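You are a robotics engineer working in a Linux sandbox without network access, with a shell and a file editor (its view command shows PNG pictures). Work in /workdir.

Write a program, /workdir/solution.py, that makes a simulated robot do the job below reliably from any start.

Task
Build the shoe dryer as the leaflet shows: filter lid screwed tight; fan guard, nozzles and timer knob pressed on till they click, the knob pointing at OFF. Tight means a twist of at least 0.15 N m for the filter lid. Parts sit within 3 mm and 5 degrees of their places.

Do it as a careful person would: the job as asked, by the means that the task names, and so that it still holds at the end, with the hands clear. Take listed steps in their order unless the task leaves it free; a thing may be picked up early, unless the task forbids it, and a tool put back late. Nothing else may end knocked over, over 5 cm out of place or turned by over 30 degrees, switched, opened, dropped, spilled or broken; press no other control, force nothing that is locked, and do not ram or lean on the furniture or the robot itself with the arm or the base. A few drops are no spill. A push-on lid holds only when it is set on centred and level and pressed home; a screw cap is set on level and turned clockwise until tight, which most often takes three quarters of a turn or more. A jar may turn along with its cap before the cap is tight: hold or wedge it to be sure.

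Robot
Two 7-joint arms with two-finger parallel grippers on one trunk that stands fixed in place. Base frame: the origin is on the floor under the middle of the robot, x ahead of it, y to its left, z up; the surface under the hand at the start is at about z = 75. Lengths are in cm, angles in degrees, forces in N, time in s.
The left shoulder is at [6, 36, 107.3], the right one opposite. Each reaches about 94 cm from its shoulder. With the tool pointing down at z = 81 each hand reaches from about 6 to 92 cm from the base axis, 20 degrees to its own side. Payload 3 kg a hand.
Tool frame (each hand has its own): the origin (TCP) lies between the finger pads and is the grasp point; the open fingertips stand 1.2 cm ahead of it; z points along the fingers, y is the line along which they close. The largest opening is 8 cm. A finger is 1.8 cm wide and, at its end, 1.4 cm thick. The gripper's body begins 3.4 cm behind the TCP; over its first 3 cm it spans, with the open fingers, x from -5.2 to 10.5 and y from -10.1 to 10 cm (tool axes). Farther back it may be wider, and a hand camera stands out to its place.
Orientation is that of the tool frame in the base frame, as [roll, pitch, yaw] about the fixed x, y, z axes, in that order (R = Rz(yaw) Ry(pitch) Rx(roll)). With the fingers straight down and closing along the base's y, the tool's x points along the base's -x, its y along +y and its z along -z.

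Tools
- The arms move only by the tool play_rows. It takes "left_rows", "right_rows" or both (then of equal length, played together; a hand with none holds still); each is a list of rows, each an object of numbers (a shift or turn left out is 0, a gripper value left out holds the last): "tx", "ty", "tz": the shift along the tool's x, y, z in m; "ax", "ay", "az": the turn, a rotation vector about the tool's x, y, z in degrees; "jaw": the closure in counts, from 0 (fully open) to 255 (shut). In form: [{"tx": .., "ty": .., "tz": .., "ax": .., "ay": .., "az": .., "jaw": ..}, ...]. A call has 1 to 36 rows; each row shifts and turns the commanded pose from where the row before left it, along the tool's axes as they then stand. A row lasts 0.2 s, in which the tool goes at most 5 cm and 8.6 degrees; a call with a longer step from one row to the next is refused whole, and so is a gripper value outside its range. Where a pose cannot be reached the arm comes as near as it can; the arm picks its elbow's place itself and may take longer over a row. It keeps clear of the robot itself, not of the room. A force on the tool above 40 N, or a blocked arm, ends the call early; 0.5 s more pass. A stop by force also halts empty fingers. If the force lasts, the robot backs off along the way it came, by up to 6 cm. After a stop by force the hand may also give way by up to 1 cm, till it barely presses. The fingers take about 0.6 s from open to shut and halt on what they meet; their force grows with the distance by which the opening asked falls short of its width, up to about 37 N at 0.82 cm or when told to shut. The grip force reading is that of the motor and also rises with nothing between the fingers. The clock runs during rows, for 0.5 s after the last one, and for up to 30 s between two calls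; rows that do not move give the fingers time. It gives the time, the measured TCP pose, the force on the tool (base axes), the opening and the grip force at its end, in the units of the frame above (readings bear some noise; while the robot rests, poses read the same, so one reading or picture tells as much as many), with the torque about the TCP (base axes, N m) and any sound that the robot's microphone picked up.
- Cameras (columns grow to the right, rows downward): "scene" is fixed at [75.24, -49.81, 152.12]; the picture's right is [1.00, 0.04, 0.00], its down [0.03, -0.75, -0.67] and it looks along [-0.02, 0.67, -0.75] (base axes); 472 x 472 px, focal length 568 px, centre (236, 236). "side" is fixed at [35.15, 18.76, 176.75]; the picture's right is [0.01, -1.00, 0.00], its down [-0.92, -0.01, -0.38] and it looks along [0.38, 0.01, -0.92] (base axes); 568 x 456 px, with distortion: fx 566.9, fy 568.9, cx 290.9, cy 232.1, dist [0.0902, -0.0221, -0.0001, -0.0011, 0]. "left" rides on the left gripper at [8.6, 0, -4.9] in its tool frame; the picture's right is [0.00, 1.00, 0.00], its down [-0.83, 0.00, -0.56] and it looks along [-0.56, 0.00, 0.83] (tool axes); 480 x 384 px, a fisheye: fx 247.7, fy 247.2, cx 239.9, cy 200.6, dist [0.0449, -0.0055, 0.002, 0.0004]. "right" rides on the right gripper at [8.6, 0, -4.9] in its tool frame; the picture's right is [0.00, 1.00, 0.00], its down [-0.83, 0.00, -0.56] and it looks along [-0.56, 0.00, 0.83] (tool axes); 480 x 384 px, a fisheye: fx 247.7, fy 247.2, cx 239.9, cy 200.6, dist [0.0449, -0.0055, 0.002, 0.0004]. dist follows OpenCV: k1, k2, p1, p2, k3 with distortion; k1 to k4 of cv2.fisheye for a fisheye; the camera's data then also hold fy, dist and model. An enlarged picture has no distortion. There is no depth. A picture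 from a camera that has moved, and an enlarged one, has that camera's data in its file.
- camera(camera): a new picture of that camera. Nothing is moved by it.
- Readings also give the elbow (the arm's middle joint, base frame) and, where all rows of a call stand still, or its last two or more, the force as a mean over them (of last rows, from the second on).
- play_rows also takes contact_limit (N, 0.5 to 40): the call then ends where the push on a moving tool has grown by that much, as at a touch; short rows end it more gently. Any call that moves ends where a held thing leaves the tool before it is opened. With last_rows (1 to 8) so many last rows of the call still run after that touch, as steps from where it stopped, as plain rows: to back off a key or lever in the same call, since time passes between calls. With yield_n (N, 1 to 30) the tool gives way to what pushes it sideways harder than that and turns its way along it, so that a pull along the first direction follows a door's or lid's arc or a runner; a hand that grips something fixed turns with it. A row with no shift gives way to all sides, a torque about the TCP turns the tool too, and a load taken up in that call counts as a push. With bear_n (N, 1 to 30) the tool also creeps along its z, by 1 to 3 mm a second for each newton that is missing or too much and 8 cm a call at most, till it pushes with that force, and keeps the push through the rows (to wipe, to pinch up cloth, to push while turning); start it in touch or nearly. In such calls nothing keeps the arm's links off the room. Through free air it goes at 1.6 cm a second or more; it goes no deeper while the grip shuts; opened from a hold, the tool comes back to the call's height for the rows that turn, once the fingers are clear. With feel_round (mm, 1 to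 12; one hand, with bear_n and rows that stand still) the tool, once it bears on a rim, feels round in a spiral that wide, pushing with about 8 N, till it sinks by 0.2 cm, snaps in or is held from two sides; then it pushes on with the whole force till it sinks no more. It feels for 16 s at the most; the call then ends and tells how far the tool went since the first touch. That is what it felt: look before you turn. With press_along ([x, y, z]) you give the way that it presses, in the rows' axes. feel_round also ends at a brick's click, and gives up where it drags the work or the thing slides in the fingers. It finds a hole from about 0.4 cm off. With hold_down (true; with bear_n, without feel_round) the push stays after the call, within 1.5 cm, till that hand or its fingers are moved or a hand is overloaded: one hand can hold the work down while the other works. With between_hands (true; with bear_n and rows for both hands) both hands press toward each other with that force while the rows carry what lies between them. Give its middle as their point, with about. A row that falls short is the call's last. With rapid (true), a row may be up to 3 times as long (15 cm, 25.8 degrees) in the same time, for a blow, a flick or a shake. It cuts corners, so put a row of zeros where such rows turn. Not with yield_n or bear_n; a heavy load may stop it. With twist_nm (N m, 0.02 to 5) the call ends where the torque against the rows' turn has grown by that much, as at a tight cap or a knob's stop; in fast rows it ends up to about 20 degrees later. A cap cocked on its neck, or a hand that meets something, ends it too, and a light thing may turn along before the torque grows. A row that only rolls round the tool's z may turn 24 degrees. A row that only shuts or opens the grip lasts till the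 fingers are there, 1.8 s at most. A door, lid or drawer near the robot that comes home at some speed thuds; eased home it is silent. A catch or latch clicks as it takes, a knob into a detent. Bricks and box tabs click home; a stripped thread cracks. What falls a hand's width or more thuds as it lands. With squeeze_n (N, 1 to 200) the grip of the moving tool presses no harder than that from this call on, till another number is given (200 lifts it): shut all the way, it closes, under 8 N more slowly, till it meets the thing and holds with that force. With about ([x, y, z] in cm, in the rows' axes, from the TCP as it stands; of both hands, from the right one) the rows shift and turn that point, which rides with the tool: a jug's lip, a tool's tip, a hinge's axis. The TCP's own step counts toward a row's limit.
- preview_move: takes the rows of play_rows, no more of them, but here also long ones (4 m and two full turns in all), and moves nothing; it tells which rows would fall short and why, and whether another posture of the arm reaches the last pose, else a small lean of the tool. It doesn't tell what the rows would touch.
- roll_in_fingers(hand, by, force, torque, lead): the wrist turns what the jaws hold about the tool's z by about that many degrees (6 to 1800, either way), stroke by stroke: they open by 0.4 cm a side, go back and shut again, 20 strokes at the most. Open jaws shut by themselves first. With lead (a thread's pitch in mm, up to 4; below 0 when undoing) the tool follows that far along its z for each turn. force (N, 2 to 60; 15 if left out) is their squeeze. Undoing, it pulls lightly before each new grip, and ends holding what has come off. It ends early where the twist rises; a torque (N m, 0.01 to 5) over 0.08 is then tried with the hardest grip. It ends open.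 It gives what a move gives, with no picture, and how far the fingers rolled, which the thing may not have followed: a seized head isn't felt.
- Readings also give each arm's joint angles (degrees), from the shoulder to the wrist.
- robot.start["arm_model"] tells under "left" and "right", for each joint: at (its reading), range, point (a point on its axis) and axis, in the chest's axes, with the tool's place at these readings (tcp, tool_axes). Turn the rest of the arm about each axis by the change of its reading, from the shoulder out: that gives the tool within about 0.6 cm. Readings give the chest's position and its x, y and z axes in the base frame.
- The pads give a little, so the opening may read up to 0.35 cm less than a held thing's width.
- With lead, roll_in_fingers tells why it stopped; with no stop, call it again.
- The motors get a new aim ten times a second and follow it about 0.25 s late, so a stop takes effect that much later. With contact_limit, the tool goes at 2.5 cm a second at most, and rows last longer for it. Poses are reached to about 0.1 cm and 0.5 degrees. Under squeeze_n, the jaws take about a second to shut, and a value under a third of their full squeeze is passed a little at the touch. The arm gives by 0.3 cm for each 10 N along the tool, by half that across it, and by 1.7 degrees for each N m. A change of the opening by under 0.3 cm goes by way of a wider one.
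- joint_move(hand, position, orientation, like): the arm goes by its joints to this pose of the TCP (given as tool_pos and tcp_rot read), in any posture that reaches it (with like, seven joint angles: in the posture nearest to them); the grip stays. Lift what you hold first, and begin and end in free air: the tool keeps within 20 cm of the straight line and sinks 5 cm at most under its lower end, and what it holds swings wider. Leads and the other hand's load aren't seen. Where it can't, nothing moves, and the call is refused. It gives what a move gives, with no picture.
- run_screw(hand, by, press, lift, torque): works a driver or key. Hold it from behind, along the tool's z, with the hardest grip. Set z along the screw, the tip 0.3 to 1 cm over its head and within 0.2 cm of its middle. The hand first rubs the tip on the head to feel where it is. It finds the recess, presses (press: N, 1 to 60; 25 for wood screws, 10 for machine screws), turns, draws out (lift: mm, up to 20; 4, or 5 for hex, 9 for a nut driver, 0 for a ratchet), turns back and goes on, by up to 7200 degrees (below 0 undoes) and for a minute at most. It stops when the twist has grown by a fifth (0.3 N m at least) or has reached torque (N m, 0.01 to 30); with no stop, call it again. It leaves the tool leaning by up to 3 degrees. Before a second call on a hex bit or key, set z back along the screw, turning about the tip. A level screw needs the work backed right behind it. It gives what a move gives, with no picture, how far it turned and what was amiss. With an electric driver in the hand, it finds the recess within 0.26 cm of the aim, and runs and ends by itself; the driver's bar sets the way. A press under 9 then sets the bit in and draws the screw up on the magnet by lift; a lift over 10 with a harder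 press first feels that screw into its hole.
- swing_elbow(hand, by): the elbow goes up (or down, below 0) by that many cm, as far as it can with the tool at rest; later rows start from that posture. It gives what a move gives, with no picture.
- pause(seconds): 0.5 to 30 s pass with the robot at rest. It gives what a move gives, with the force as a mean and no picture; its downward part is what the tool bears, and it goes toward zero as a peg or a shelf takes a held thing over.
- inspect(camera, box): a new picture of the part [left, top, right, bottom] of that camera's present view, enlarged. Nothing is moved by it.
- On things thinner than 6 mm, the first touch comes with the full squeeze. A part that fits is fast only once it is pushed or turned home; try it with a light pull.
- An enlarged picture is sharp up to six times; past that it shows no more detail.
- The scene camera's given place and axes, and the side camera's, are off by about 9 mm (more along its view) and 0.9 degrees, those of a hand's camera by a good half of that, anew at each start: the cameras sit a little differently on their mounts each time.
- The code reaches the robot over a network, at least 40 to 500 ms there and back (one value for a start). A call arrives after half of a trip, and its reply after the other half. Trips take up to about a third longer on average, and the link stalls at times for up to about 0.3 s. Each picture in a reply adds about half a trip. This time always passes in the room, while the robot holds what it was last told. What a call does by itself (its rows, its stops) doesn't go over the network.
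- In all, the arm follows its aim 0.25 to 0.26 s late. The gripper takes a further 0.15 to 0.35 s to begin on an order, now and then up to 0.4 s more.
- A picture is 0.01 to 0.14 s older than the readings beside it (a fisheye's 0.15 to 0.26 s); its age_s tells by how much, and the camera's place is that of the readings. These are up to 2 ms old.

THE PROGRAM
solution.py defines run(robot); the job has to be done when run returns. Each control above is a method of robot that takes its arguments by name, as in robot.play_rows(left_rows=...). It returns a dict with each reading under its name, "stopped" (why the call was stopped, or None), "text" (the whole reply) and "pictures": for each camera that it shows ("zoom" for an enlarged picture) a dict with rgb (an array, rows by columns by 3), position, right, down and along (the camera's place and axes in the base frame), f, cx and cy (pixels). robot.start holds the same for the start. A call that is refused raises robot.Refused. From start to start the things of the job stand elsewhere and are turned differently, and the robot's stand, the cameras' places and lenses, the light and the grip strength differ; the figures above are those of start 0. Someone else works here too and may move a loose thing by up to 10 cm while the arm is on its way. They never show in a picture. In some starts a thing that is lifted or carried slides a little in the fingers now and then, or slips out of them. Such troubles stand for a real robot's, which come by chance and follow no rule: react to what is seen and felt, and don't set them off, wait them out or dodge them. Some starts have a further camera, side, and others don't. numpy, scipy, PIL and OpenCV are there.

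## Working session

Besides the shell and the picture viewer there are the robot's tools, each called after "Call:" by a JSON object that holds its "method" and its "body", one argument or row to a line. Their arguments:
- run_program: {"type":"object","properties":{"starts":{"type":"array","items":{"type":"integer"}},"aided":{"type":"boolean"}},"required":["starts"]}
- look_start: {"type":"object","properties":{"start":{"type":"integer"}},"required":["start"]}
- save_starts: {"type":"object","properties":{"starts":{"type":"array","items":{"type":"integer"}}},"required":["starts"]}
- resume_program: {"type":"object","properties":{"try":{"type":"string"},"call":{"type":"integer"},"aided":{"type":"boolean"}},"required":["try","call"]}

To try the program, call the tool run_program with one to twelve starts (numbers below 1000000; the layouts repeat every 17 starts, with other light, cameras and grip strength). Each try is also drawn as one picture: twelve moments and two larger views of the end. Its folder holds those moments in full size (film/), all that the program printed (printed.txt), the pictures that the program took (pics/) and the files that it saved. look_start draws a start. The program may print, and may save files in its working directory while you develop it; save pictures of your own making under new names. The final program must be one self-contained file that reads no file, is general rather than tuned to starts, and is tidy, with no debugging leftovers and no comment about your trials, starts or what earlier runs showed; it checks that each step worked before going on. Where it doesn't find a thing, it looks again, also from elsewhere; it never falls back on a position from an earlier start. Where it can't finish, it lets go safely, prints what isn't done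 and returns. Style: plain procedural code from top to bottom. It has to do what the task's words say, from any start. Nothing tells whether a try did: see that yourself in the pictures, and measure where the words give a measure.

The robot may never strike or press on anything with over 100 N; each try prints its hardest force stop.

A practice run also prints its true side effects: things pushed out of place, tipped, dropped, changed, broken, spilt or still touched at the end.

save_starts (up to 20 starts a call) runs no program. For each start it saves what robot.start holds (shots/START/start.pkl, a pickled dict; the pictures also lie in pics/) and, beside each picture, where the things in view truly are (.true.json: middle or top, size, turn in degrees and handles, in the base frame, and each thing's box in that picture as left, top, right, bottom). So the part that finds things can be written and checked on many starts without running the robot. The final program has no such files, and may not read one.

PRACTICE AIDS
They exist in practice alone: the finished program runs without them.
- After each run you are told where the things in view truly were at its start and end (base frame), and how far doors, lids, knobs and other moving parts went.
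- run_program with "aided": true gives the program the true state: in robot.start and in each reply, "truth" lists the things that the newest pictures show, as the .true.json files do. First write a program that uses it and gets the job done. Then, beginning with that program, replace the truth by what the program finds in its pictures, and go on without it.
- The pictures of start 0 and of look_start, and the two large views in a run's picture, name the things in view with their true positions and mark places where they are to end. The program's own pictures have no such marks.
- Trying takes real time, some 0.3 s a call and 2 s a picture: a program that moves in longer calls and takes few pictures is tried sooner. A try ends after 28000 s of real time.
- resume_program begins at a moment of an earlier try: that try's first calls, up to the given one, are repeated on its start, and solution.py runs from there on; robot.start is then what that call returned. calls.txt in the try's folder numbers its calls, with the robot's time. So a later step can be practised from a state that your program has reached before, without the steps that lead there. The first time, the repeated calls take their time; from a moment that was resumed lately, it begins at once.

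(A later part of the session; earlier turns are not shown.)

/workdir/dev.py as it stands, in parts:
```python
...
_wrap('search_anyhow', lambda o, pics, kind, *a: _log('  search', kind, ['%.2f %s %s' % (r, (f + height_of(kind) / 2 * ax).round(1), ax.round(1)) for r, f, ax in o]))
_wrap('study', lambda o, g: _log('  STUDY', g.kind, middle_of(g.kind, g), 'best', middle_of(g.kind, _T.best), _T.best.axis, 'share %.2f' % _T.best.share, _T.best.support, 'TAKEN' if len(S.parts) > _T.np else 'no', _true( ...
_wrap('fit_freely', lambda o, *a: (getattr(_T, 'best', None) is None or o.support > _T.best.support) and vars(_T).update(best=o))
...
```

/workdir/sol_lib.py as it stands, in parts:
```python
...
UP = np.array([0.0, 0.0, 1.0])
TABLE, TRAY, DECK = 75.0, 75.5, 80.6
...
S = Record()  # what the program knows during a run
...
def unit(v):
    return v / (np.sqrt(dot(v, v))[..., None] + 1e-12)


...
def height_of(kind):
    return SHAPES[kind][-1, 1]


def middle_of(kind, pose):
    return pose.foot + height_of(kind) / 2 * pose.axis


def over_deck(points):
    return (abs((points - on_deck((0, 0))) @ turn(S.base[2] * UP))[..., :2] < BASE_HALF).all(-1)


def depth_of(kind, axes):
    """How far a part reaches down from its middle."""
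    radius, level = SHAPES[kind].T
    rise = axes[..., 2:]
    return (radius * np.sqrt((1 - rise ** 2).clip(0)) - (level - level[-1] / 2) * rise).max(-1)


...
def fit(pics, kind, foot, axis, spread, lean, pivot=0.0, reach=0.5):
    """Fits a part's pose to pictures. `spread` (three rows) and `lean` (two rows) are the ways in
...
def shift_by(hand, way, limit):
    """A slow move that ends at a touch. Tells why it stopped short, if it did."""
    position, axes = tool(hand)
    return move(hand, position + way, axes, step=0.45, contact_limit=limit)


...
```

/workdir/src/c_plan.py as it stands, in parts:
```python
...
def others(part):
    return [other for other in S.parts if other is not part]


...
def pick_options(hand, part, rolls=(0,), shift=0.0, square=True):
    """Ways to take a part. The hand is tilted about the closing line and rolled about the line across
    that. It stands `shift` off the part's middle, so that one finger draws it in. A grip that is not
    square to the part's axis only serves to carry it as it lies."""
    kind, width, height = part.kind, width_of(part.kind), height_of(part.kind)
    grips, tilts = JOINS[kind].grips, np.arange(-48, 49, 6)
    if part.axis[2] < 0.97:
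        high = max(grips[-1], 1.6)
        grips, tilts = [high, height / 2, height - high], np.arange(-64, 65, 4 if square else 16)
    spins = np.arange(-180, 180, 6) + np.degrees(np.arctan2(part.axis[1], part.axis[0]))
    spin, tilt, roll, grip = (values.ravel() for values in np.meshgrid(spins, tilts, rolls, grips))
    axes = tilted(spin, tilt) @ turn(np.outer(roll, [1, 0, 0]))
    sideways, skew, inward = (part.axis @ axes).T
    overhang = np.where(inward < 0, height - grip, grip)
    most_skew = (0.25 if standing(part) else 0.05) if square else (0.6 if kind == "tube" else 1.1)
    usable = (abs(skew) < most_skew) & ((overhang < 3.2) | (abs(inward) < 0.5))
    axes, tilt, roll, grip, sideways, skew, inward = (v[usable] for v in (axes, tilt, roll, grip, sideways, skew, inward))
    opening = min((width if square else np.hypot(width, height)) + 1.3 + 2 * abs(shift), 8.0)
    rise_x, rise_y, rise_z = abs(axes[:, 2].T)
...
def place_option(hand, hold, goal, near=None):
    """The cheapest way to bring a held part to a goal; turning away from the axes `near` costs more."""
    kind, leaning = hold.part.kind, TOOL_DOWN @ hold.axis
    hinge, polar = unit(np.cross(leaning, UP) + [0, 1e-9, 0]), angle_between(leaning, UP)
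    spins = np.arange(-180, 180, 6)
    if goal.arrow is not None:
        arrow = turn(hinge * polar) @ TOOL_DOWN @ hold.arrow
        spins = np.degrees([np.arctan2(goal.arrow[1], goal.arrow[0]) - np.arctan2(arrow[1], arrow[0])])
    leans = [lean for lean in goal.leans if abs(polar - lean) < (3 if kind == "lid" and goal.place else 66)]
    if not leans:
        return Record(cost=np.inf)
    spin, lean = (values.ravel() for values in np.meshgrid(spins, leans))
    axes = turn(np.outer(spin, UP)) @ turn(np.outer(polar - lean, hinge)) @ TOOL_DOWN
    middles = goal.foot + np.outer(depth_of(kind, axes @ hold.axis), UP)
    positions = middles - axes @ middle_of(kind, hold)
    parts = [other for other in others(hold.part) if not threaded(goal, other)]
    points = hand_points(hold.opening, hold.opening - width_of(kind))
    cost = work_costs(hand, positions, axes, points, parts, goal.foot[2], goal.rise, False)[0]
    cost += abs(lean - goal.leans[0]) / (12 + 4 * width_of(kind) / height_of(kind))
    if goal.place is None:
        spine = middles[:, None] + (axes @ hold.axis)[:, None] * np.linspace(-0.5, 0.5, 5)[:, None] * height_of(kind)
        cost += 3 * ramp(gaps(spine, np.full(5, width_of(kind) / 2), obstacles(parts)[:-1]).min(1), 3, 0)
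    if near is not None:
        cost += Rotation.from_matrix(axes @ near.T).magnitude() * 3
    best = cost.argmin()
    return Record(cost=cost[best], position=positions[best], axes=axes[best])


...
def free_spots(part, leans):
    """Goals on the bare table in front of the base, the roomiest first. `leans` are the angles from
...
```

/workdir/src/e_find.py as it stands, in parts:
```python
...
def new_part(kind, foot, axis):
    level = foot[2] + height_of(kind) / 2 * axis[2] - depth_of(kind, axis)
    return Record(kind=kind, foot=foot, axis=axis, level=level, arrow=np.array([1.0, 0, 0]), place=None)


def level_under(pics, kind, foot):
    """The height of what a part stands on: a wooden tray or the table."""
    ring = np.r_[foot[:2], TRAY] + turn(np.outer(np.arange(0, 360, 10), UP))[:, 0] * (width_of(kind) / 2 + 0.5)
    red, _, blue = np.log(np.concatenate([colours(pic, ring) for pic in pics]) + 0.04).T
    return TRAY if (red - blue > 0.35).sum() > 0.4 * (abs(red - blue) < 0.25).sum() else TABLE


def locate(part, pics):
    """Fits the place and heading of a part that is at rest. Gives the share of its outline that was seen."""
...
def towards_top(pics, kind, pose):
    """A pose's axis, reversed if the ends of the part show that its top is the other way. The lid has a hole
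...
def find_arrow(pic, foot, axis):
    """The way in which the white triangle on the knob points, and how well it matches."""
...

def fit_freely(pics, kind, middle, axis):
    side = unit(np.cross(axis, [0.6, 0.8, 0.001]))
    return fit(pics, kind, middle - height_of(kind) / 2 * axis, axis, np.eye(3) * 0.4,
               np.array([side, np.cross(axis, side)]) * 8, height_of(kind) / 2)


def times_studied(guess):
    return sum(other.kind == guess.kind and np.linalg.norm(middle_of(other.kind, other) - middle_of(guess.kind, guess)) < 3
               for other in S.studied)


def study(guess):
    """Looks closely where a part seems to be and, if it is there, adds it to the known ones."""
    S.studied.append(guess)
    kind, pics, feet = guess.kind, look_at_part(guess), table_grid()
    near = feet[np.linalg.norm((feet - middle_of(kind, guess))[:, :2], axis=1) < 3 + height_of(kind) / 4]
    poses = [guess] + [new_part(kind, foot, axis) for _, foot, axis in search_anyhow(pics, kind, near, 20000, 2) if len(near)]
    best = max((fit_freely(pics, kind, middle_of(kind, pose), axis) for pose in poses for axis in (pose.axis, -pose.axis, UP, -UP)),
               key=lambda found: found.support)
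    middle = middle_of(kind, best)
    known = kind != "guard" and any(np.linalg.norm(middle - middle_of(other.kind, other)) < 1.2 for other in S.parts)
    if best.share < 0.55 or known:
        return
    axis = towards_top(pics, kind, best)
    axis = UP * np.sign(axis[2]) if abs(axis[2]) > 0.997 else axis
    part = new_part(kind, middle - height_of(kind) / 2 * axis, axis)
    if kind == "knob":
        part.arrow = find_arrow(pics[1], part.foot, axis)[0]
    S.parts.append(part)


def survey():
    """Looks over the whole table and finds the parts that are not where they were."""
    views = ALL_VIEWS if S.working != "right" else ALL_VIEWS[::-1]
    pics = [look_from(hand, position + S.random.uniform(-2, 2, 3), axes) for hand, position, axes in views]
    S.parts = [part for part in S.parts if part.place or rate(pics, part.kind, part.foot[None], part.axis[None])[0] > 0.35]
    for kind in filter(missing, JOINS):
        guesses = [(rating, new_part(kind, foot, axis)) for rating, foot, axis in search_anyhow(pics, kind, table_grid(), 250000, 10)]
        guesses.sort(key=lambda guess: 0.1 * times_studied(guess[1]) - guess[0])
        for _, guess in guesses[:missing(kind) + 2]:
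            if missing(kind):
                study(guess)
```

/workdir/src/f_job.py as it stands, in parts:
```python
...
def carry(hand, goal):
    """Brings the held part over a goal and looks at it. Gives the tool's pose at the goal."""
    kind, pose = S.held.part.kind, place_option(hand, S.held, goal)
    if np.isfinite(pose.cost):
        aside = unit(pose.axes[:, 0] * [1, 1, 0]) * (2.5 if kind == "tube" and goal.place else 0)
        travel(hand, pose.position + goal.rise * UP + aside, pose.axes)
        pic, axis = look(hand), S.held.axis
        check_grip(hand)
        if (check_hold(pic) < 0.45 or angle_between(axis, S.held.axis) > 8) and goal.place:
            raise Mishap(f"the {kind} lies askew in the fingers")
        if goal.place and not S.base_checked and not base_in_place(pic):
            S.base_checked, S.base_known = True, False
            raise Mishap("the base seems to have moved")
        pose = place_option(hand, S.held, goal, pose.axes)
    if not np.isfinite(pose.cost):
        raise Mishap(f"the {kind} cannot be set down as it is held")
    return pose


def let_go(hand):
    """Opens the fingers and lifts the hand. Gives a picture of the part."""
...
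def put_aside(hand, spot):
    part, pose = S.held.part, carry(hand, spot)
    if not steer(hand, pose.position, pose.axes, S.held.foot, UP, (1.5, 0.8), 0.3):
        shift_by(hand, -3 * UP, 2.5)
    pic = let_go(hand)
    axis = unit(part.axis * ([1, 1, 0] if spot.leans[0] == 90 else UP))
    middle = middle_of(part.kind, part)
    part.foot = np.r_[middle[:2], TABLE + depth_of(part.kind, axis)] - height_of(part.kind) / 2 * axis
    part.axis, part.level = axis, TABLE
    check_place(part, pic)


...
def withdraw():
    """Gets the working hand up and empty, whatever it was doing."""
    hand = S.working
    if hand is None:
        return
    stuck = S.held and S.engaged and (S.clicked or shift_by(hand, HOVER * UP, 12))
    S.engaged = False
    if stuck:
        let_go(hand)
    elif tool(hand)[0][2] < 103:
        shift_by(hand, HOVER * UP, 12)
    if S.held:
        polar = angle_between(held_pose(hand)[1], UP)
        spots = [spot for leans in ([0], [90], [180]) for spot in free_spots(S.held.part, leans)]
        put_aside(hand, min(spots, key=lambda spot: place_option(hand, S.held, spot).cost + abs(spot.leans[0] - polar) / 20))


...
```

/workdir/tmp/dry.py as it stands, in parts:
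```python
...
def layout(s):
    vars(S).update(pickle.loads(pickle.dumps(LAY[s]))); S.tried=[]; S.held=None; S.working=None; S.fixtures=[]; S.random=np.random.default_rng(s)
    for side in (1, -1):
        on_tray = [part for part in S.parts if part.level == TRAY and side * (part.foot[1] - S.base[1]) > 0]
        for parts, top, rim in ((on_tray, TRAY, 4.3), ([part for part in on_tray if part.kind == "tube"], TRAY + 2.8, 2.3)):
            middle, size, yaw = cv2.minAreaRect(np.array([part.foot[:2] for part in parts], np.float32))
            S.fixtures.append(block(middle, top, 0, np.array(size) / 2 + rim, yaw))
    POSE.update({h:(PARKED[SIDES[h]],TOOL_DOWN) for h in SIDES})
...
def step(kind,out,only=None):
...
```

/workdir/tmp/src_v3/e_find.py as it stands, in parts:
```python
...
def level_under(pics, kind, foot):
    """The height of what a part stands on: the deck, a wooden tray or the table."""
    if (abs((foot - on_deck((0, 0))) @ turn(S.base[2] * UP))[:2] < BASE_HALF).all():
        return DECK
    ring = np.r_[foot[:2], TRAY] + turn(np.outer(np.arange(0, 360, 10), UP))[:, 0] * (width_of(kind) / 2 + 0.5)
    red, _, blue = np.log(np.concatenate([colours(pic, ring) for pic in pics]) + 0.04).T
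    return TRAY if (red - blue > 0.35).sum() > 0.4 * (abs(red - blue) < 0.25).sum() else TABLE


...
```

View /workdir/tmp/a.png

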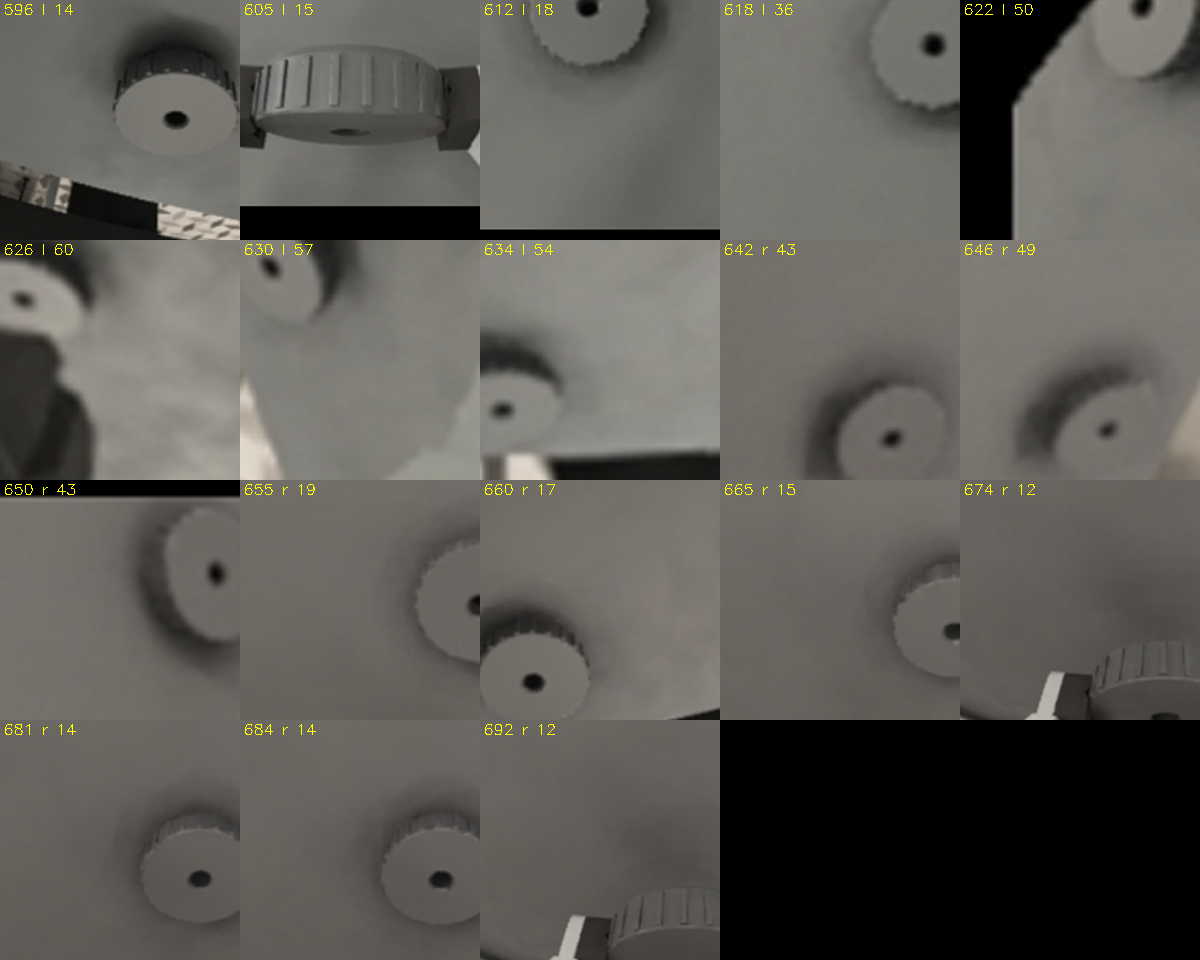

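```bash
cd /workdir; export OMP_NUM_THREADS=1; python3 - <<'EOF'
def sub(f,a,b):
    s=open(f).read(); assert s.count(a)==1,(f,a,s.count(a)); open(f,'w').write(s.replace(a,b))
sub('src/c_plan.py','''    spin, lean = (values.ravel() for values in np.meshgrid(spins, leans))
''','''    spin, lean, drop = (values.ravel() for values in np.meshgrid(spins, leans, [0] if goal.place else [0, 1.2]))
''')
sub('src/c_plan.py','np.outer(depth_of(kind, axes @ hold.axis), UP)','np.outer(depth_of(kind, axes @ hold.axis) + drop, UP)')
sub('src/c_plan.py','cost += abs(lean - goal.leans[0]) / (12','cost += 2 * drop + abs(lean - goal.leans[0]) / (12')
sub('src/c_plan.py','goal.place else 66)]','goal.place else 70)]')
sub('src/c_plan.py','''    spins = np.arange(-180, 180, 6)
    if goal.arrow''','''    spins = np.arange(-180, 180, 6 if goal.place else 12)
    if goal.arrow''')
sub('src/f_job.py','''        pose = place_option(hand, S.held, goal, pose.axes)
''','''        better = place_option(hand, S.held, goal, pose.axes)
        pose = better if goal.place or np.isfinite(better.cost) else pose
''')
sub('src/f_job.py','shift_by(hand, -3 * UP, 2.5)','shift_by(hand, -1.6 * UP, 2.5)')
sub('src/f_job.py','''        spots = [spot for leans in ([0], [90], [180]) for spot in free_spots(S.held.part, leans)]
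        put_aside(hand, min(spots, key=lambda spot: place_option(hand, S.held, spot).cost + abs(spot.leans[0] - polar) / 20))
''','''        spots = [spot for lean in (0, 90, polar) for spot in free_spots(S.held.part, [lean])]
        costs = [place_option(hand, S.held, spot).cost + abs(spot.leans[0] - polar) / 20 + (spot.leans[0] == polar) for spot in spots]
        if np.isfinite(costs).any():
            return put_aside(hand, spots[np.argmin(costs)])
        S.parts = others(S.held.part)
        shift_by(hand, -30 * UP, 2.5)
        let_go(hand)
''')
s=open('src/e_find.py').read(); a=s.index('def fit_freely'); b=s.index('def times_studied')
open('src/e_find.py','w').write(s[:a]+'''def fit_freely(pics, kind, middle, axis, lean):
    side = unit(np.cross(axis, [0.6, 0.8, 0.001]))
    return fit(pics, kind, middle - height_of(kind) / 2 * axis, axis, np.eye(3) * 0.4,
               np.array([side, np.cross(axis, side)]) * lean, height_of(kind) / 2)


'''+s[b:])
s=open('src/e_find.py').read(); a=s.index('    best = max((fit_freely'); b=s.index('def survey')
open('src/e_find.py','w').write(s[:a]+'''    free, flat = (max((fit_freely(pics, kind, middle_of(kind, pose), sign * axis, lean)
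                       for pose in poses for axis in axes(pose) for sign in (1, -1)), key=lambda found: found.support)
                  for axes, lean in ((lambda pose: (pose.axis, UP), 8), (lambda pose: (UP,), 0.001)))
    best = flat if flat.support > 0.8 * free.support - 10 else free
    middle, axis = middle_of(kind, best), towards_top(pics, kind, best)
    known = kind != "guard" and any(np.linalg.norm(middle - middle_of(other.kind, other)) < 1.2 for other in S.parts)
    if best.share < 0.55 or known:
        return
    part = new_part(kind, middle - height_of(kind) / 2 * axis, axis)
    level = level_under(pics, kind, middle)
    if best is flat and abs(level - part.level) < 0.4:
        part.foot, part.level = part.foot + (level - part.level) * UP, level
        locate(part, pics)
    if kind == "knob":
        part.arrow = find_arrow(pics[1], part.foot, axis)[0]
    S.parts.append(part)


'''+s[b:])
sub('src/e_find.py','''    """The height of what a part stands on: a wooden tray or the table."""
''','''    """The height of what a part stands on: the deck, a wooden tray or the table."""
    if over_deck(foot):
        return DECK
''')
sub('dev.py',"'TAKEN' if len(S.parts) > _T.np else 'no',","f'TAKEN {S.parts[-1].foot} {S.parts[-1].axis}' if len(S.parts) > _T.np else 'no',")
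EOF
python3 build.py dev; cd tmp; cat > w10.py <<'EOF'
from dry import *
for s in (15,8,13):
  for kind in ('lid','wheel','knob'):
    for xy in ((45,15),(52,36)):
        layout(s); part=[p for p in S.parts if p.kind==kind][0]; part.axis=-UP; part.foot=np.r_[xy,75+height_of(kind)]; part.level=75
        out=[]; t0=time.time(); ok=step(kind,out,[part]); print(ok,s,xy,'|'.join(out),round(time.time()-t0),flush=True)
EOF
nohup python3 w10.py > d2.txt 2>&1 &
```

```text
(no output)
```

Call:
{"method": "run_program", "body": {
  "starts": [100,101,102,103,104,105,106,107,108,109,110,111]
}}

```text
start 100: the program ran to its end; ended at 1130 s after 662 calls; force stops 0; side effects: none; picture: runs/019_start100/film.png
truly, at the start (base frame, cm): dryer base middle [74.3, 22.1, 80.0], turned -79.0 degrees; air tube middle [85.5, 53.2, 83.0], turned -87.0 degrees; drip collar middle [77.8, 57.4, 76.3], turned -87.0 degrees; air tube middle [81.9, -7.1, 83.0], turned -86.0 degrees; drip collar middle [74.2, -3.0, 76.3], turned -86.0 degrees; air tube middle [85.2, 59.4, 83.0], turned -87.0 degrees; drip collar middle [78.2, 48.2, 76.3], turned -87.0 degrees; air tube middle [82.4, -13.3, 83.0], turned -86.0 degrees; drip collar middle [74.8, -12.1, 76.3], turned -86.0 degrees; fan wheel middle [63.3, 47.6, 76.2], turned -87.0 degrees; air filter middle [59.3, -3.9, 77.0], turned -86.0 degrees; nozzle middle [69.8, 57.1, 78.2], turned -87.0 degrees; nozzle middle [66.2, -3.5, 78.2], turned -86.0 degrees; nozzle middle [70.2, 47.9, 78.2], turned -87.0 degrees; nozzle middle [66.8, -12.7, 78.2], turned -86.0 degrees; fan guard middle [62.9, 56.8, 76.9], turned -87.0 degrees
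truly, at the end (base frame, cm): dryer base middle [74.2, 22.1, 80.0], turned -79.0 degrees; air tube middle [82.3, 11.2, 88.1], turned -150.0 degrees; drip collar middle [66.2, 32.9, 83.9], turned 20.0 degrees; air tube middle [77.5, 35.2, 88.1], turned -68.0 degrees; drip collar middle [70.9, 9.0, 83.9], turned 48.0 degrees; air tube middle [66.2, 32.9, 88.1], turned 123.0 degrees; drip collar middle [77.5, 35.1, 83.9], turned -63.0 degrees; air tube middle [70.9, 9.0, 88.1], turned -63.0 degrees; drip collar middle [82.3, 11.3, 83.9], turned -94.0 degrees; fan wheel middle [79.3, 23.1, 82.0], turned -159.0 degrees; air filter middle [68.6, 25.0, 82.4], turned -93.0 degrees; nozzle middle [70.9, 9.0, 96.9], turned 165.0 degrees; nozzle middle [77.5, 35.2, 96.9], turned -56.0 degrees; nozzle middle [66.1, 32.9, 96.9], turned -166.0 degrees; nozzle middle [82.3, 11.3, 96.9], turned -50.0 degrees; fan guard middle [79.3, 23.1, 82.0], turned -177.0 degrees
Trying again, as the tube did not find its way on.
The shoe dryer is built.

start 101: the program ran to its end; ended at 887 s after 518 calls; force stops 0; side effects: none; picture: runs/019_start101/film.png
truly, at the start (base frame, cm): dryer base middle [70.0, 22.4, 80.0], turned -96.0 degrees; air tube middle [84.5, 51.7, 83.0], turned -94.0 degrees; drip collar middle [77.3, 56.8, 76.3], turned -94.0 degrees; air tube middle [79.1, -10.3, 83.0], turned -95.0 degrees; drip collar middle [72.0, -5.1, 76.3], turned -95.0 degrees; air tube middle [84.9, 57.9, 83.0], turned -94.0 degrees; drip collar middle [76.7, 47.6, 76.3], turned -94.0 degrees; air tube middle [78.5, -16.5, 83.0], turned -95.0 degrees; drip collar middle [71.2, -14.2, 76.3], turned -95.0 degrees; fan wheel middle [61.8, 48.6, 76.2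], turned -94.0 degrees; air filter middle [57.2, -3.7, 77.0], turned -95.0 degrees; nozzle middle [69.3, 57.3, 78.2], turned -94.0 degrees; nozzle middle [64.0, -4.3, 78.2], turned -95.0 degrees; nozzle middle [68.7, 48.2, 78.2], turned -94.0 degrees; nozzle middle [63.2, -13.5, 78.2], turned -95.0 degrees; fan guard middle [62.5, 57.8, 76.9], turned -94.0 degrees
truly, at the end (base frame, cm): dryer base middle [70.0, 22.4, 80.0], turned -96.0 degrees; air tube middle [77.1, 33.9, 88.1], turned -136.0 degrees; drip collar middle [65.5, 35.1, 83.9], turned 21.0 degrees; air tube middle [74.5, 9.7, 88.1], turned -89.0 degrees; drip collar middle [74.5, 9.6, 83.9], turned -18.0 degrees; air tube middle [65.5, 35.1, 88.1], turned -112.0 degrees; drip collar middle [63.0, 10.8, 83.9], turned 79.0 degrees; air tube middle [63.0, 10.9, 88.1], turned -71.0 degrees; drip collar middle [77.1, 34.0, 83.9], turned 61.0 degrees; fan wheel middle [75.2, 21.8, 82.0], turned -148.0 degrees; air filter middle [65.4, 26.8, 82.4], turned -77.0 degrees; nozzle middle [63.0, 10.9, 96.9], turned 158.0 degrees; nozzle middle [74.5, 9.7, 96.9], turned -77.0 degrees; nozzle middle [65.5, 35.1, 96.9], turned -160.0 degrees; nozzle middle [77.0, 33.9, 96.9], turned -53.0 degrees; fan guard middle [75.2, 21.9, 82.0], turned 116.0 degrees
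The shoe dryer is built.

start 102: the program ran to its end; ended at 1101 s after 670 calls; force stops 0; side effects: none; picture: runs/019_start102/film.png
truly, at the start (base frame, cm): dryer base middle [76.6, 19.2, 80.0], turned -89.0 degrees; air tube middle [77.5, 49.5, 83.0], turned -90.0 degrees; drip collar middle [70.0, 54.2, 76.3], turned -90.0 degrees; air tube middle [86.7, -8.1, 83.0], turned -83.0 degrees; drip collar middle [78.7, -4.4, 76.3], turned -83.0 degrees; air tube middle [77.5, 55.7, 83.0], turned -90.0 degrees; drip collar middle [70.0, 45.0, 76.3], turned -90.0 degrees; air tube middle [87.5, -14.2, 83.0], turned -83.0 degrees; drip collar middle [79.8, -13.6, 76.3], turned -83.0 degrees; fan wheel middle [55.1, 45.0, 76.2], turned -90.0 degrees; air filter middle [63.9, -6.3, 77.0], turned -83.0 degrees; nozzle middle [62.0, 54.2, 78.2], turned -90.0 degrees; nozzle middle [70.7, -5.4, 78.2], turned -83.0 degrees; nozzle middle [62.0, 45.0, 78.2], turned -90.0 degrees; nozzle middle [71.9, -14.6, 78.2], turned -83.0 degrees; fan guard middle [55.1, 54.2, 76.9], turned -90.0 degrees
truly, at the end (base frame, cm): dryer base middle [76.6, 19.2, 80.0], turned -89.0 degrees; air tube middle [82.6, 7.0, 88.1], turned -138.0 degrees; drip collar middle [82.6, 7.0, 83.9], turned 107.0 degrees; air tube middle [71.0, 6.9, 88.1], turned 127.0 degrees; drip collar middle [70.7, 31.4, 83.9], turned 131.0 degrees; air tube middle [70.7, 31.3, 88.1], turned -169.0 degrees; drip collar middle [82.3, 31.4, 83.9], turned -36.0 degrees; air tube middle [82.3, 31.4, 88.1], turned 91.0 degrees; drip collar middle [71.0, 6.9, 83.9], turned -65.0 degrees; fan wheel middle [81.9, 19.2, 82.0], turned 54.0 degrees; air filter middle [71.6, 23.2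, 82.4], turned -119.0 degrees; nozzle middle [70.9, 6.9, 96.9], turned -166.0 degrees; nozzle middle [82.3, 31.4, 96.9], turned -36.0 degrees; nozzle middle [82.6, 7.0, 96.9], turned 96.0 degrees; nozzle middle [70.6, 31.3, 96.9], turned -70.0 degrees; fan guard middle [81.8, 19.2, 82.0], turned -117.0 degrees
Trying again, as the guard was missed by the fingers.
The shoe dryer is built.

start 103: the program ran to its end; ended at 1390 s after 808 calls; force stops 0; side effects: none; picture: runs/019_start103/film.png
truly, at the start (base frame, cm): dryer base middle [74.8, 20.0, 80.0], turned -93.0 degrees; air tube middle [82.4, 49.6, 83.0], turned -95.0 degrees; drip collar middle [75.3, 54.7, 76.3], turned -95.0 degrees; air tube middle [85.8, -9.5, 83.0], turned -94.0 degrees; drip collar middle [78.6, -4.3, 76.3], turned -94.0 degrees; air tube middle [82.9, 55.7, 83.0], turned -95.0 degrees; drip collar middle [74.6, 45.6, 76.3], turned -95.0 degrees; air tube middle [85.3, -15.7, 83.0], turned -94.0 degrees; drip collar middle [78.0, -13.5, 76.3], turned -94.0 degrees; fan wheel middle [59.7, 46.7, 76.2], turned -95.0 degrees; air filter middle [63.8, -3.3, 77.0], turned -94.0 degrees; nozzle middle [67.3, 55.4, 78.2], turned -95.0 degrees; nozzle middle [70.7, -3.8, 78.2], turned -94.0 degrees; nozzle middle [66.6, 46.2, 78.2], turned -95.0 degrees; nozzle middle [70.0, -12.9, 78.2], turned -94.0 degrees; fan guard middle [60.5, 55.9, 76.9], turned -95.0 degrees
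truly, at the end (base frame, cm): dryer base middle [74.8, 20.0, 80.0], turned -93.0 degrees; air tube middle [80.1, 7.6, 88.1], turned -143.0 degrees; drip collar middle [81.2, 31.9, 83.9], turned 32.0 degrees; air tube middle [81.2, 31.9, 88.1], turned 176.0 degrees; drip collar middle [69.6, 32.5, 83.9], turned 121.0 degrees; air tube middle [68.5, 8.1, 88.1], turned -179.0 degrees; drip collar middle [68.4, 8.1, 83.9], turned 164.0 degrees; air tube middle [69.6, 32.5, 88.1], turned -81.0 degrees; drip collar middle [80.0, 7.5, 83.9], turned -115.0 degrees; fan wheel middle [80.0, 19.7, 82.0], turned -142.0 degrees; air filter middle [70.1, 24.2, 82.4], turned 43.0 degrees; nozzle middle [69.6, 32.5, 96.9], turned -166.0 degrees; nozzle middle [81.2, 31.9, 96.9], turned -71.0 degrees; nozzle middle [68.4, 8.1, 96.9], turned -166.0 degrees; nozzle middle [80.0, 7.6, 96.9], turned -76.0 degrees; fan guard middle [80.0, 19.8, 82.0], turned -155.0 degrees
Trying again, as the tube did not find its way on.
Trying again, as the collar is not where it should be.
The shoe dryer is built.

start 104: the program ran to its end; ended at 1579 s after 948 calls; force stops 1, the hardest at 40 N; side effects: none; picture: runs/019_start104/film.png
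truly, at the start (base frame, cm): dryer base middle [72.2, 27.1, 80.0], turned -97.0 degrees; air tube middle [81.8, 57.2, 83.0], turned -85.0 degrees; drip collar middle [74.0, 61.2, 76.3], turned -85.0 degrees; air tube middle [84.7, -2.3, 83.0], turned -86.0 degrees; drip collar middle [76.8, 1.7, 76.3], turned -86.0 degrees; air tube middle [81.3, 63.4, 83.0], turned -85.0 degrees; drip collar middle [74.8, 52.0, 76.3], turned -85.0 degrees; air tube middle [85.1, -8.5, 83.0], turned -86.0 degrees; drip collar middle [77.5, -7.5, 76.3], turned -86.0 degrees; fan wheel middle [59.9, 50.8, 76.2], turned -85.0 degrees; air filter middle [62.0, 0.6, 77.0], turned -86.0 degrees; nozzle middle [66.0, 60.5, 78.2], turned -85.0 degrees; nozzle middle [68.9, 1.1, 78.2], turned -86.0 degrees; nozzle middle [66.8, 51.4, 78.2], turned -85.0 degrees; nozzle middle [69.5, -8.1, 78.2], turned -86.0 degrees; fan guard middle [59.1, 59.9, 76.9], turned -85.0 degrees
truly, at the end (base frame, cm): dryer base middle [72.2, 27.1, 80.0], turned -97.0 degrees; air tube middle [67.9, 39.9, 88.1], turned 20.0 degrees; drip collar middle [67.9, 39.9, 83.9], turned -57.0 degrees; air tube middle [79.4, 38.5, 88.1], turned 37.0 degrees; drip collar middle [76.5, 14.3, 83.9], turned 119.0 degrees; air tube middle [76.4, 14.3, 88.1], turned -176.0 degrees; drip collar middle [64.9, 15.7, 83.9], turned -161.0 degrees; air tube middle [64.9, 15.7, 88.1], turned -50.0 degrees; drip collar middle [79.4, 38.5, 83.9], turned -44.0 degrees; fan wheel middle [77.3, 26.4, 82.0], turned -99.0 degrees; air filter middle [67.7, 31.6, 82.4], turned -68.0 degrees; nozzle middle [64.9, 15.6, 96.9], turned -175.0 degrees; nozzle middle [76.4, 14.3, 96.9], turned -74.0 degrees; nozzle middle [67.9, 39.9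, 96.9], turned 165.0 degrees; nozzle middle [79.4, 38.5, 96.9], turned -49.0 degrees; fan guard middle [77.3, 26.4, 82.0], turned -67.0 degrees
Trying again, as the lid was missed by the fingers.
Trying again, as the knob cannot be set down as it is held.
Trying again, as the tube slipped out.
Trying again, as the tube slipped out.
Trying again, as the tube was missed by the fingers.
Trying again, as the left arm did not get there: stopped in row 3 (left hand): the force on the tool passed its limit at 40 N (the readings are from after the stop); the commanded pose is now the measured one.
The shoe dryer is built.

start 105: the program ran to its end; ended at 1216 s after 597 calls; force stops 0; side effects: none; picture: runs/019_start105/film.png
truly, at the start (base frame, cm): dryer base middle [70.0, 21.7, 80.0], turned -88.0 degrees; air tube middle [82.4, 52.1, 83.0], turned -92.0 degrees; drip collar middle [75.1, 57.0, 76.3], turned -92.0 degrees; air tube middle [79.3, -6.8, 83.0], turned -83.0 degrees; drip collar middle [71.3, -3.2, 76.3], turned -83.0 degrees; air tube middle [82.6, 58.3, 83.0], turned -92.0 degrees; drip collar middle [74.7, 47.8, 76.3], turned -92.0 degrees; air tube middle [80.0, -13.0, 83.0], turned -83.0 degrees; drip collar middle [72.4, -12.3, 76.3], turned -83.0 degrees; fan wheel middle [59.8, 48.3, 76.2], turned -92.0 degrees; air filter middle [56.5, -4.9, 77.0], turned -83.0 degrees; nozzle middle [67.1, 57.3, 78.2], turned -92.0 degrees; nozzle middle [63.3, -4.1, 78.2], turned -83.0 degrees; nozzle middle [66.7, 48.1, 78.2], turned -92.0 degrees; nozzle middle [64.4, -13.2, 78.2], turned -83.0 degrees; fan guard middle [60.2, 57.5, 76.9], turned -92.0 degrees
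truly, at the end (base frame, cm): dryer base middle [70.0, 21.7, 80.0], turned -88.0 degrees; air tube middle [75.2, 34.1, 88.1], turned -140.0 degrees; drip collar middle [63.6, 33.6, 83.9], turned 22.0 degrees; air tube middle [76.3, 9.8, 88.1], turned -77.0 degrees; drip collar middle [75.2, 34.1, 83.9], turned 84.0 degrees; air tube middle [63.6, 33.7, 88.1], turned -147.0 degrees; drip collar middle [64.7, 9.3, 83.9], turned 157.0 degrees; air tube middle [64.7, 9.2, 88.1], turned -77.0 degrees; drip collar middle [76.3, 9.7, 83.9], turned -155.0 degrees; fan wheel middle [75.2, 21.9, 82.0], turned -164.0 degrees; air filter middle [64.8, 25.6, 82.4], turned -113.0 degrees; nozzle middle [64.6, 9.2, 96.9], turned 160.0 degrees; nozzle middle [76.2, 9.8, 96.9], turned -71.0 degrees; nozzle middle [63.6, 33.7, 96.9], turned -140.0 degrees; nozzle middle [75.2, 34.1, 96.9], turned -47.0 degrees; fan guard middle [75.1, 21.9, 82.0], turned -160.0 degrees
Trying again, as the tube slipped out.
The shoe dryer is built.

start 106: the program ran to its end; ended at 1081 s after 586 calls; force stops 0; side effects: none; picture: runs/019_start106/film.png
truly, at the start (base frame, cm): dryer base middle [74.4, 25.8, 80.0], turned -90.0 degrees; air tube middle [83.6, 57.8, 83.0], turned -90.0 degrees; drip collar middle [76.0, 62.4, 76.3], turned -90.0 degrees; air tube middle [82.5, -2.2, 83.0], turned -89.0 degrees; drip collar middle [75.0, 2.3, 76.3], turned -89.0 degrees; air tube middle [83.5, 64.0, 83.0], turned -90.0 degrees; drip collar middle [76.1, 53.2, 76.3], turned -90.0 degrees; air tube middle [82.6, -8.4, 83.0], turned -89.0 degrees; drip collar middle [75.1, -6.9, 76.3], turned -89.0 degrees; fan wheel middle [61.2, 53.1, 76.2], turned -90.0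 degrees; air filter middle [60.1, 2.2, 77.0], turned -89.0 degrees; nozzle middle [68.0, 62.3, 78.2], turned -90.0 degrees; nozzle middle [67.0, 2.2, 78.2], turned -89.0 degrees; nozzle middle [68.1, 53.1, 78.2], turned -90.0 degrees; nozzle middle [67.1, -7.0, 78.2], turned -89.0 degrees; fan guard middle [61.1, 62.3, 76.9], turned -90.0 degrees
truly, at the end (base frame, cm): dryer base middle [74.4, 25.8, 80.0], turned -90.0 degrees; air tube middle [80.3, 13.6, 88.1], turned -150.0 degrees; drip collar middle [68.6, 38.0, 83.9], turned 24.0 degrees; air tube middle [80.2, 38.0, 88.1], turned -39.0 degrees; drip collar middle [68.7, 13.5, 83.9], turned -2.0 degrees; air tube middle [68.6, 38.0, 88.1], turned 120.0 degrees; drip collar middle [80.3, 13.6, 83.9], turned 108.0 degrees; air tube middle [68.7, 13.5, 88.1], turned -71.0 degrees; drip collar middle [80.2, 38.0, 83.9], turned -150.0 degrees; fan wheel middle [79.6, 25.8, 82.0], turned -156.0 degrees; air filter middle [69.5, 29.8, 82.4], turned -114.0 degrees; nozzle middle [68.5, 38.0, 96.9], turned -84.0 degrees; nozzle middle [80.2, 13.6, 96.9], turned -59.0 degrees; nozzle middle [80.2, 38.0, 96.9], turned -108.0 degrees; nozzle middle [68.7, 13.5, 96.9], turned -71.0 degrees; fan guard middle [79.6, 25.8, 82.0], turned -174.0 degrees
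Trying again, as the nozzle is not where it should be.
The shoe dryer is built.

start 107: the program ran to its end; ended at 1046 s after 655 calls; force stops 0; side effects: none; picture: runs/019_start107/film.png
truly, at the start (base frame, cm): dryer base middle [77.6, 23.7, 80.0], turned -89.0 degrees; air tube middle [85.1, 51.9, 83.0], turned -92.0 degrees; drip collar middle [77.7, 56.7, 76.3], turned -92.0 degrees; air tube middle [77.8, -7.6, 83.0], turned -88.0 degrees; drip collar middle [70.1, -3.3, 76.3], turned -88.0 degrees; air tube middle [85.3, 58.1, 83.0], turned -92.0 degrees; drip collar middle [77.5, 47.5, 76.3], turned -92.0 degrees; air tube middle [78.0, -13.7, 83.0], turned -88.0 degrees; drip collar middle [70.4, -12.5, 76.3], turned -88.0 degrees; fan wheel middle [62.6, 47.9, 76.2], turned -92.0 degrees; air filter middle [55.2, -3.9, 77.0], turned -88.0 degrees; nozzle middle [69.7, 56.9, 78.2], turned -92.0 degrees; nozzle middle [62.1, -3.6, 78.2], turned -88.0 degrees; nozzle middle [69.5, 47.7, 78.2], turned -92.0 degrees; nozzle middle [62.5, -12.8, 78.2], turned -88.0 degrees; fan guard middle [62.8, 57.1, 76.9], turned -92.0 degrees
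truly, at the end (base frame, cm): dryer base middle [77.5, 23.6, 80.0], turned -89.0 degrees; air tube middle [83.5, 11.5, 88.1], turned -134.0 degrees; drip collar middle [71.6, 35.7, 83.9], turned 22.0 degrees; air tube middle [83.2, 35.9, 88.1], turned -40.0 degrees; drip collar middle [83.5, 11.5, 83.9], turned -143.0 degrees; air tube middle [71.5, 35.8, 88.1], turned 172.0 degrees; drip collar middle [71.9, 11.4, 83.9], turned 124.0 degrees; air tube middle [71.9, 11.4, 88.1], turned -58.0 degrees; drip collar middle [83.1, 36.0, 83.9], turned -87.0 degrees; fan wheel middle [82.7, 23.7, 82.0], turned -35.0 degrees; air filter middle [72.5, 27.6, 82.4], turned -75.0 degrees; nozzle middle [71.5, 35.8, 96.9], turned -176.0 degrees; nozzle middle [83.1, 35.9, 96.9], turned -39.0 degrees; nozzle middle [71.8, 11.4, 96.9], turned -170.0 degrees; nozzle middle [83.5, 11.5, 96.9], turned -52.0 degrees; fan guard middle [82.7, 23.7, 82.0], turned -164.0 degrees
Trying again, as the wheel could not be reached.
Trying again, as the base seems to have moved.
The shoe dryer is built.

start 108: the program ran to its end; ended at 1177 s after 596 calls; force stops 0; side effects: none; picture: runs/019_start108/film.png
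truly, at the start (base frame, cm): dryer base middle [74.1, 20.4, 80.0], turned -103.0 degrees; air tube middle [83.9, 50.9, 83.0], turned -87.0 degrees; drip collar middle [76.1, 55.0, 76.3], turned -87.0 degrees; air tube middle [85.6, -10.9, 83.0], turned -95.0 degrees; drip collar middle [78.5, -5.7, 76.3], turned -95.0 degrees; air tube middle [83.5, 57.1, 83.0], turned -87.0 degrees; drip collar middle [76.7, 45.9, 76.3], turned -87.0 degrees; air tube middle [85.0, -17.1, 83.0], turned -95.0 degrees; drip collar middle [77.7, -14.9, 76.3], turned -95.0 degrees; fan wheel middle [61.8, 45.0, 76.2], turned -87.0 degrees; air filter middle [63.7, -4.4, 77.0], turned -95.0 degrees; nozzle middle [68.1, 54.6, 78.2], turned -87.0 degrees; nozzle middle [70.5, -5.0, 78.2], turned -95.0 degrees; nozzle middle [68.7, 45.4, 78.2], turned -87.0 degrees; nozzle middle [69.7, -14.1, 78.2], turned -95.0 degrees; fan guard middle [61.3, 54.2, 76.9], turned -87.0 degrees
truly, at the end (base frame, cm): dryer base middle [74.0, 20.4, 80.0], turned -103.0 degrees; air tube middle [76.9, 7.2, 88.1], turned -153.0 degrees; drip collar middle [77.0, 7.2, 83.9], turned -88.0 degrees; air tube middle [71.1, 33.6, 88.1], turned 67.0 degrees; drip collar middle [71.1, 33.6, 83.9], turned 125.0 degrees; air tube middle [82.4, 31.0, 88.1], turned -153.0 degrees; drip collar middle [82.4, 31.0, 83.9], turned -10.0 degrees; air tube middle [65.6, 9.8, 88.1], turned -90.0 degrees; drip collar middle [65.6, 9.8, 83.9], turned 157.0 degrees; fan wheel middle [79.1, 19.2, 82.0], turned -116.0 degrees; air filter middle [70.1, 25.4, 82.4], turned -65.0 degrees; nozzle middle [82.4, 31.0, 96.9], turned -159.0 degrees; nozzle middle [76.9, 7.2, 96.9], turned -65.0 degrees; nozzle middle [71.1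, 33.6, 96.9], turned -81.0 degrees; nozzle middle [65.6, 9.8, 96.9], turned -107.0 degrees; fan guard middle [79.1, 19.2, 82.0], turned -81.0 degrees
The shoe dryer is built.

start 109: the program ran to its end; ended at 1391 s after 731 calls; force stops 0; side effects: none; picture: runs/019_start109/film.png
truly, at the start (base frame, cm): dryer base middle [71.8, 21.8, 80.0], turned -86.0 degrees; air tube middle [82.9, 50.6, 83.0], turned -92.0 degrees; drip collar middle [75.5, 55.5, 76.3], turned -92.0 degrees; air tube middle [80.1, -8.6, 83.0], turned -88.0 degrees; drip collar middle [72.5, -4.3, 76.3], turned -88.0 degrees; air tube middle [83.1, 56.8, 83.0], turned -92.0 degrees; drip collar middle [75.2, 46.3, 76.3], turned -92.0 degrees; air tube middle [80.4, -14.8, 83.0], turned -88.0 degrees; drip collar middle [72.8, -13.5, 76.3], turned -88.0 degrees; fan wheel middle [60.3, 46.8, 76.2], turned -92.0 degrees; air filter middle [57.6, -4.9, 77.0], turned -88.0 degrees; nozzle middle [67.5, 55.8, 78.2], turned -92.0 degrees; nozzle middle [64.5, -4.6, 78.2], turned -88.0 degrees; nozzle middle [67.2, 46.6, 78.2], turned -92.0 degrees; nozzle middle [64.8, -13.8, 78.2], turned -88.0 degrees; fan guard middle [60.6, 56.0, 76.9], turned -92.0 degrees
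truly, at the end (base frame, cm): dryer base middle [71.8, 21.9, 80.0], turned -86.0 degrees; air tube middle [78.5, 10.1, 88.1], turned -140.0 degrees; drip collar middle [76.7, 34.5, 83.9], turned 81.0 degrees; air tube middle [76.7, 34.5, 88.1], turned -41.0 degrees; drip collar middle [78.5, 10.1, 83.9], turned -81.0 degrees; air tube middle [65.1, 33.6, 88.1], turned -170.0 degrees; drip collar middle [65.1, 33.6, 83.9], turned 177.0 degrees; air tube middle [67.0, 9.3, 88.1], turned -81.0 degrees; drip collar middle [67.0, 9.3, 83.9], turned -165.0 degrees; fan wheel middle [77.0, 22.3, 82.0], turned -172.0 degrees; air filter middle [66.5, 25.5, 82.4], turned -24.0 degrees; nozzle middle [66.9, 9.3, 96.9], turned 172.0 degrees; nozzle middle [78.5, 10.1, 96.9], turned -58.0 degrees; nozzle middle [65.1, 33.6, 96.9], turned -158.0 degrees; nozzle middle [76.6, 34.5, 96.9], turned -52.0 degrees; fan guard middle [77.0, 22.2, 82.0], turned -118.0 degrees
Trying again, as the guard slipped out.
Trying again, as the guard is the other way up.
Trying again, as the filter is not where it should be.
The shoe dryer is built.

start 110: the program ran to its end; ended at 1540 s after 825 calls; force stops 0; side effects: none; picture: runs/019_start110/film.png
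truly, at the start (base frame, cm): dryer base middle [77.5, 21.4, 80.0], turned -90.0 degrees; air tube middle [83.9, 48.7, 83.0], turned -89.0 degrees; drip collar middle [76.3, 53.2, 76.3], turned -89.0 degrees; air tube middle [87.2, -10.5, 83.0], turned -89.0 degrees; drip collar middle [79.6, -6.1, 76.3], turned -89.0 degrees; air tube middle [83.8, 54.9, 83.0], turned -89.0 degrees; drip collar middle [76.4, 44.0, 76.3], turned -89.0 degrees; air tube middle [87.3, -16.7, 83.0], turned -89.0 degrees; drip collar middle [79.8, -15.2, 76.3], turned -89.0 degrees; fan wheel middle [61.5, 43.8, 76.2], turned -89.0 degrees; air filter middle [64.7, -6.3, 77.0], turned -89.0 degrees; nozzle middle [68.3, 53.1, 78.2], turned -89.0 degrees; nozzle middle [71.6, -6.2, 78.2], turned -89.0 degrees; nozzle middle [68.4, 43.9, 78.2], turned -89.0 degrees; nozzle middle [71.8, -15.4, 78.2], turned -89.0 degrees; fan guard middle [61.4, 53.0, 76.9], turned -89.0 degrees
truly, at the end (base frame, cm): dryer base middle [77.5, 21.4, 80.0], turned -90.0 degrees; air tube middle [83.3, 9.2, 88.1], turned -131.0 degrees; drip collar middle [83.4, 9.2, 83.9], turned 96.0 degrees; air tube middle [71.7, 9.2, 88.1], turned -162.0 degrees; drip collar middle [71.7, 9.2, 83.9], turned -84.0 degrees; air tube middle [71.6, 33.6, 88.1], turned -143.0 degrees; drip collar middle [83.2, 33.6, 83.9], turned -21.0 degrees; air tube middle [83.2, 33.6, 88.1], turned 103.0 degrees; drip collar middle [71.6, 33.5, 83.9], turned 173.0 degrees; fan wheel middle [82.7, 21.5, 82.0], turned -90.0 degrees; air filter middle [72.5, 25.4, 82.4], turned -77.0 degrees; nozzle middle [83.2, 33.6, 96.9], turned -156.0 degrees; nozzle middle [71.6, 33.6, 96.9], turned -18.0 degrees; nozzle middle [83.3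, 9.2, 96.9], turned 1.0 degrees; nozzle middle [71.7, 9.1, 96.9], turned -23.0 degrees; fan guard middle [82.7, 21.4, 82.0], turned 134.0 degrees
Trying again, as the lid slipped out.
Trying again, as the collar was missed by the fingers.
Trying again, as the nozzle slipped out.
The shoe dryer is built.

start 111: the program ran to its end; ended at 983 s after 584 calls; force stops 0; side effects: none; picture: runs/019_start111/film.png
truly, at the start (base frame, cm): dryer base middle [74.7, 22.6, 80.0], turned -86.0 degrees; air tube middle [87.7, 52.2, 83.0], turned -88.0 degrees; drip collar middle [80.1, 56.6, 76.3], turned -88.0 degrees; air tube middle [81.2, -10.0, 83.0], turned -95.0 degrees; drip collar middle [74.1, -4.8, 76.3], turned -95.0 degrees; air tube middle [87.5, 58.4, 83.0], turned -88.0 degrees; drip collar middle [80.3, 47.4, 76.3], turned -88.0 degrees; air tube middle [80.6, -16.2, 83.0], turned -95.0 degrees; drip collar middle [73.3, -13.9, 76.3], turned -95.0 degrees; fan wheel middle [65.4, 47.0, 76.2], turned -88.0 degrees; air filter middle [59.3, -3.4, 77.0], turned -95.0 degrees; nozzle middle [72.1, 56.4, 78.2], turned -88.0 degrees; nozzle middle [66.2, -4.0, 78.2], turned -95.0 degrees; nozzle middle [72.3, 47.2, 78.2], turned -88.0 degrees; nozzle middle [65.3, -13.2, 78.2], turned -95.0 degrees; fan guard middle [65.2, 56.2, 76.9], turned -88.0 degrees
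truly, at the end (base frame, cm): dryer base middle [74.7, 22.6, 80.0], turned -86.0 degrees; air tube middle [79.6, 35.1, 88.1], turned -131.0 degrees; drip collar middle [69.8, 10.0, 83.9], turned 62.0 degrees; air tube middle [81.4, 10.8, 88.1], turned -23.0 degrees; drip collar middle [81.3, 10.8, 83.9], turned -108.0 degrees; air tube middle [68.1, 34.3, 88.1], turned 92.0 degrees; drip collar middle [68.1, 34.4, 83.9], turned -178.0 degrees; air tube middle [69.8, 10.0, 88.1], turned -78.0 degrees; drip collar middle [79.7, 35.1, 83.9], turned 37.0 degrees; fan wheel middle [79.9, 23.0, 82.0], turned -166.0 degrees; air filter middle [69.5, 26.3, 82.4], turned -107.0 degrees; nozzle middle [69.7, 10.0, 96.9], turned -179.0 degrees; nozzle middle [79.6, 35.1, 96.9], turned -65.0 degrees; nozzle middle [68.0, 34.3, 96.9], turned -160.0 degrees; nozzle middle [81.3, 10.8, 96.9], turned -59.0 degrees; fan guard middle [79.9, 22.9, 82.0], turned -172.0 degrees
Trying again, as the nozzle is not where it should be.
The shoe dryer is built.
```

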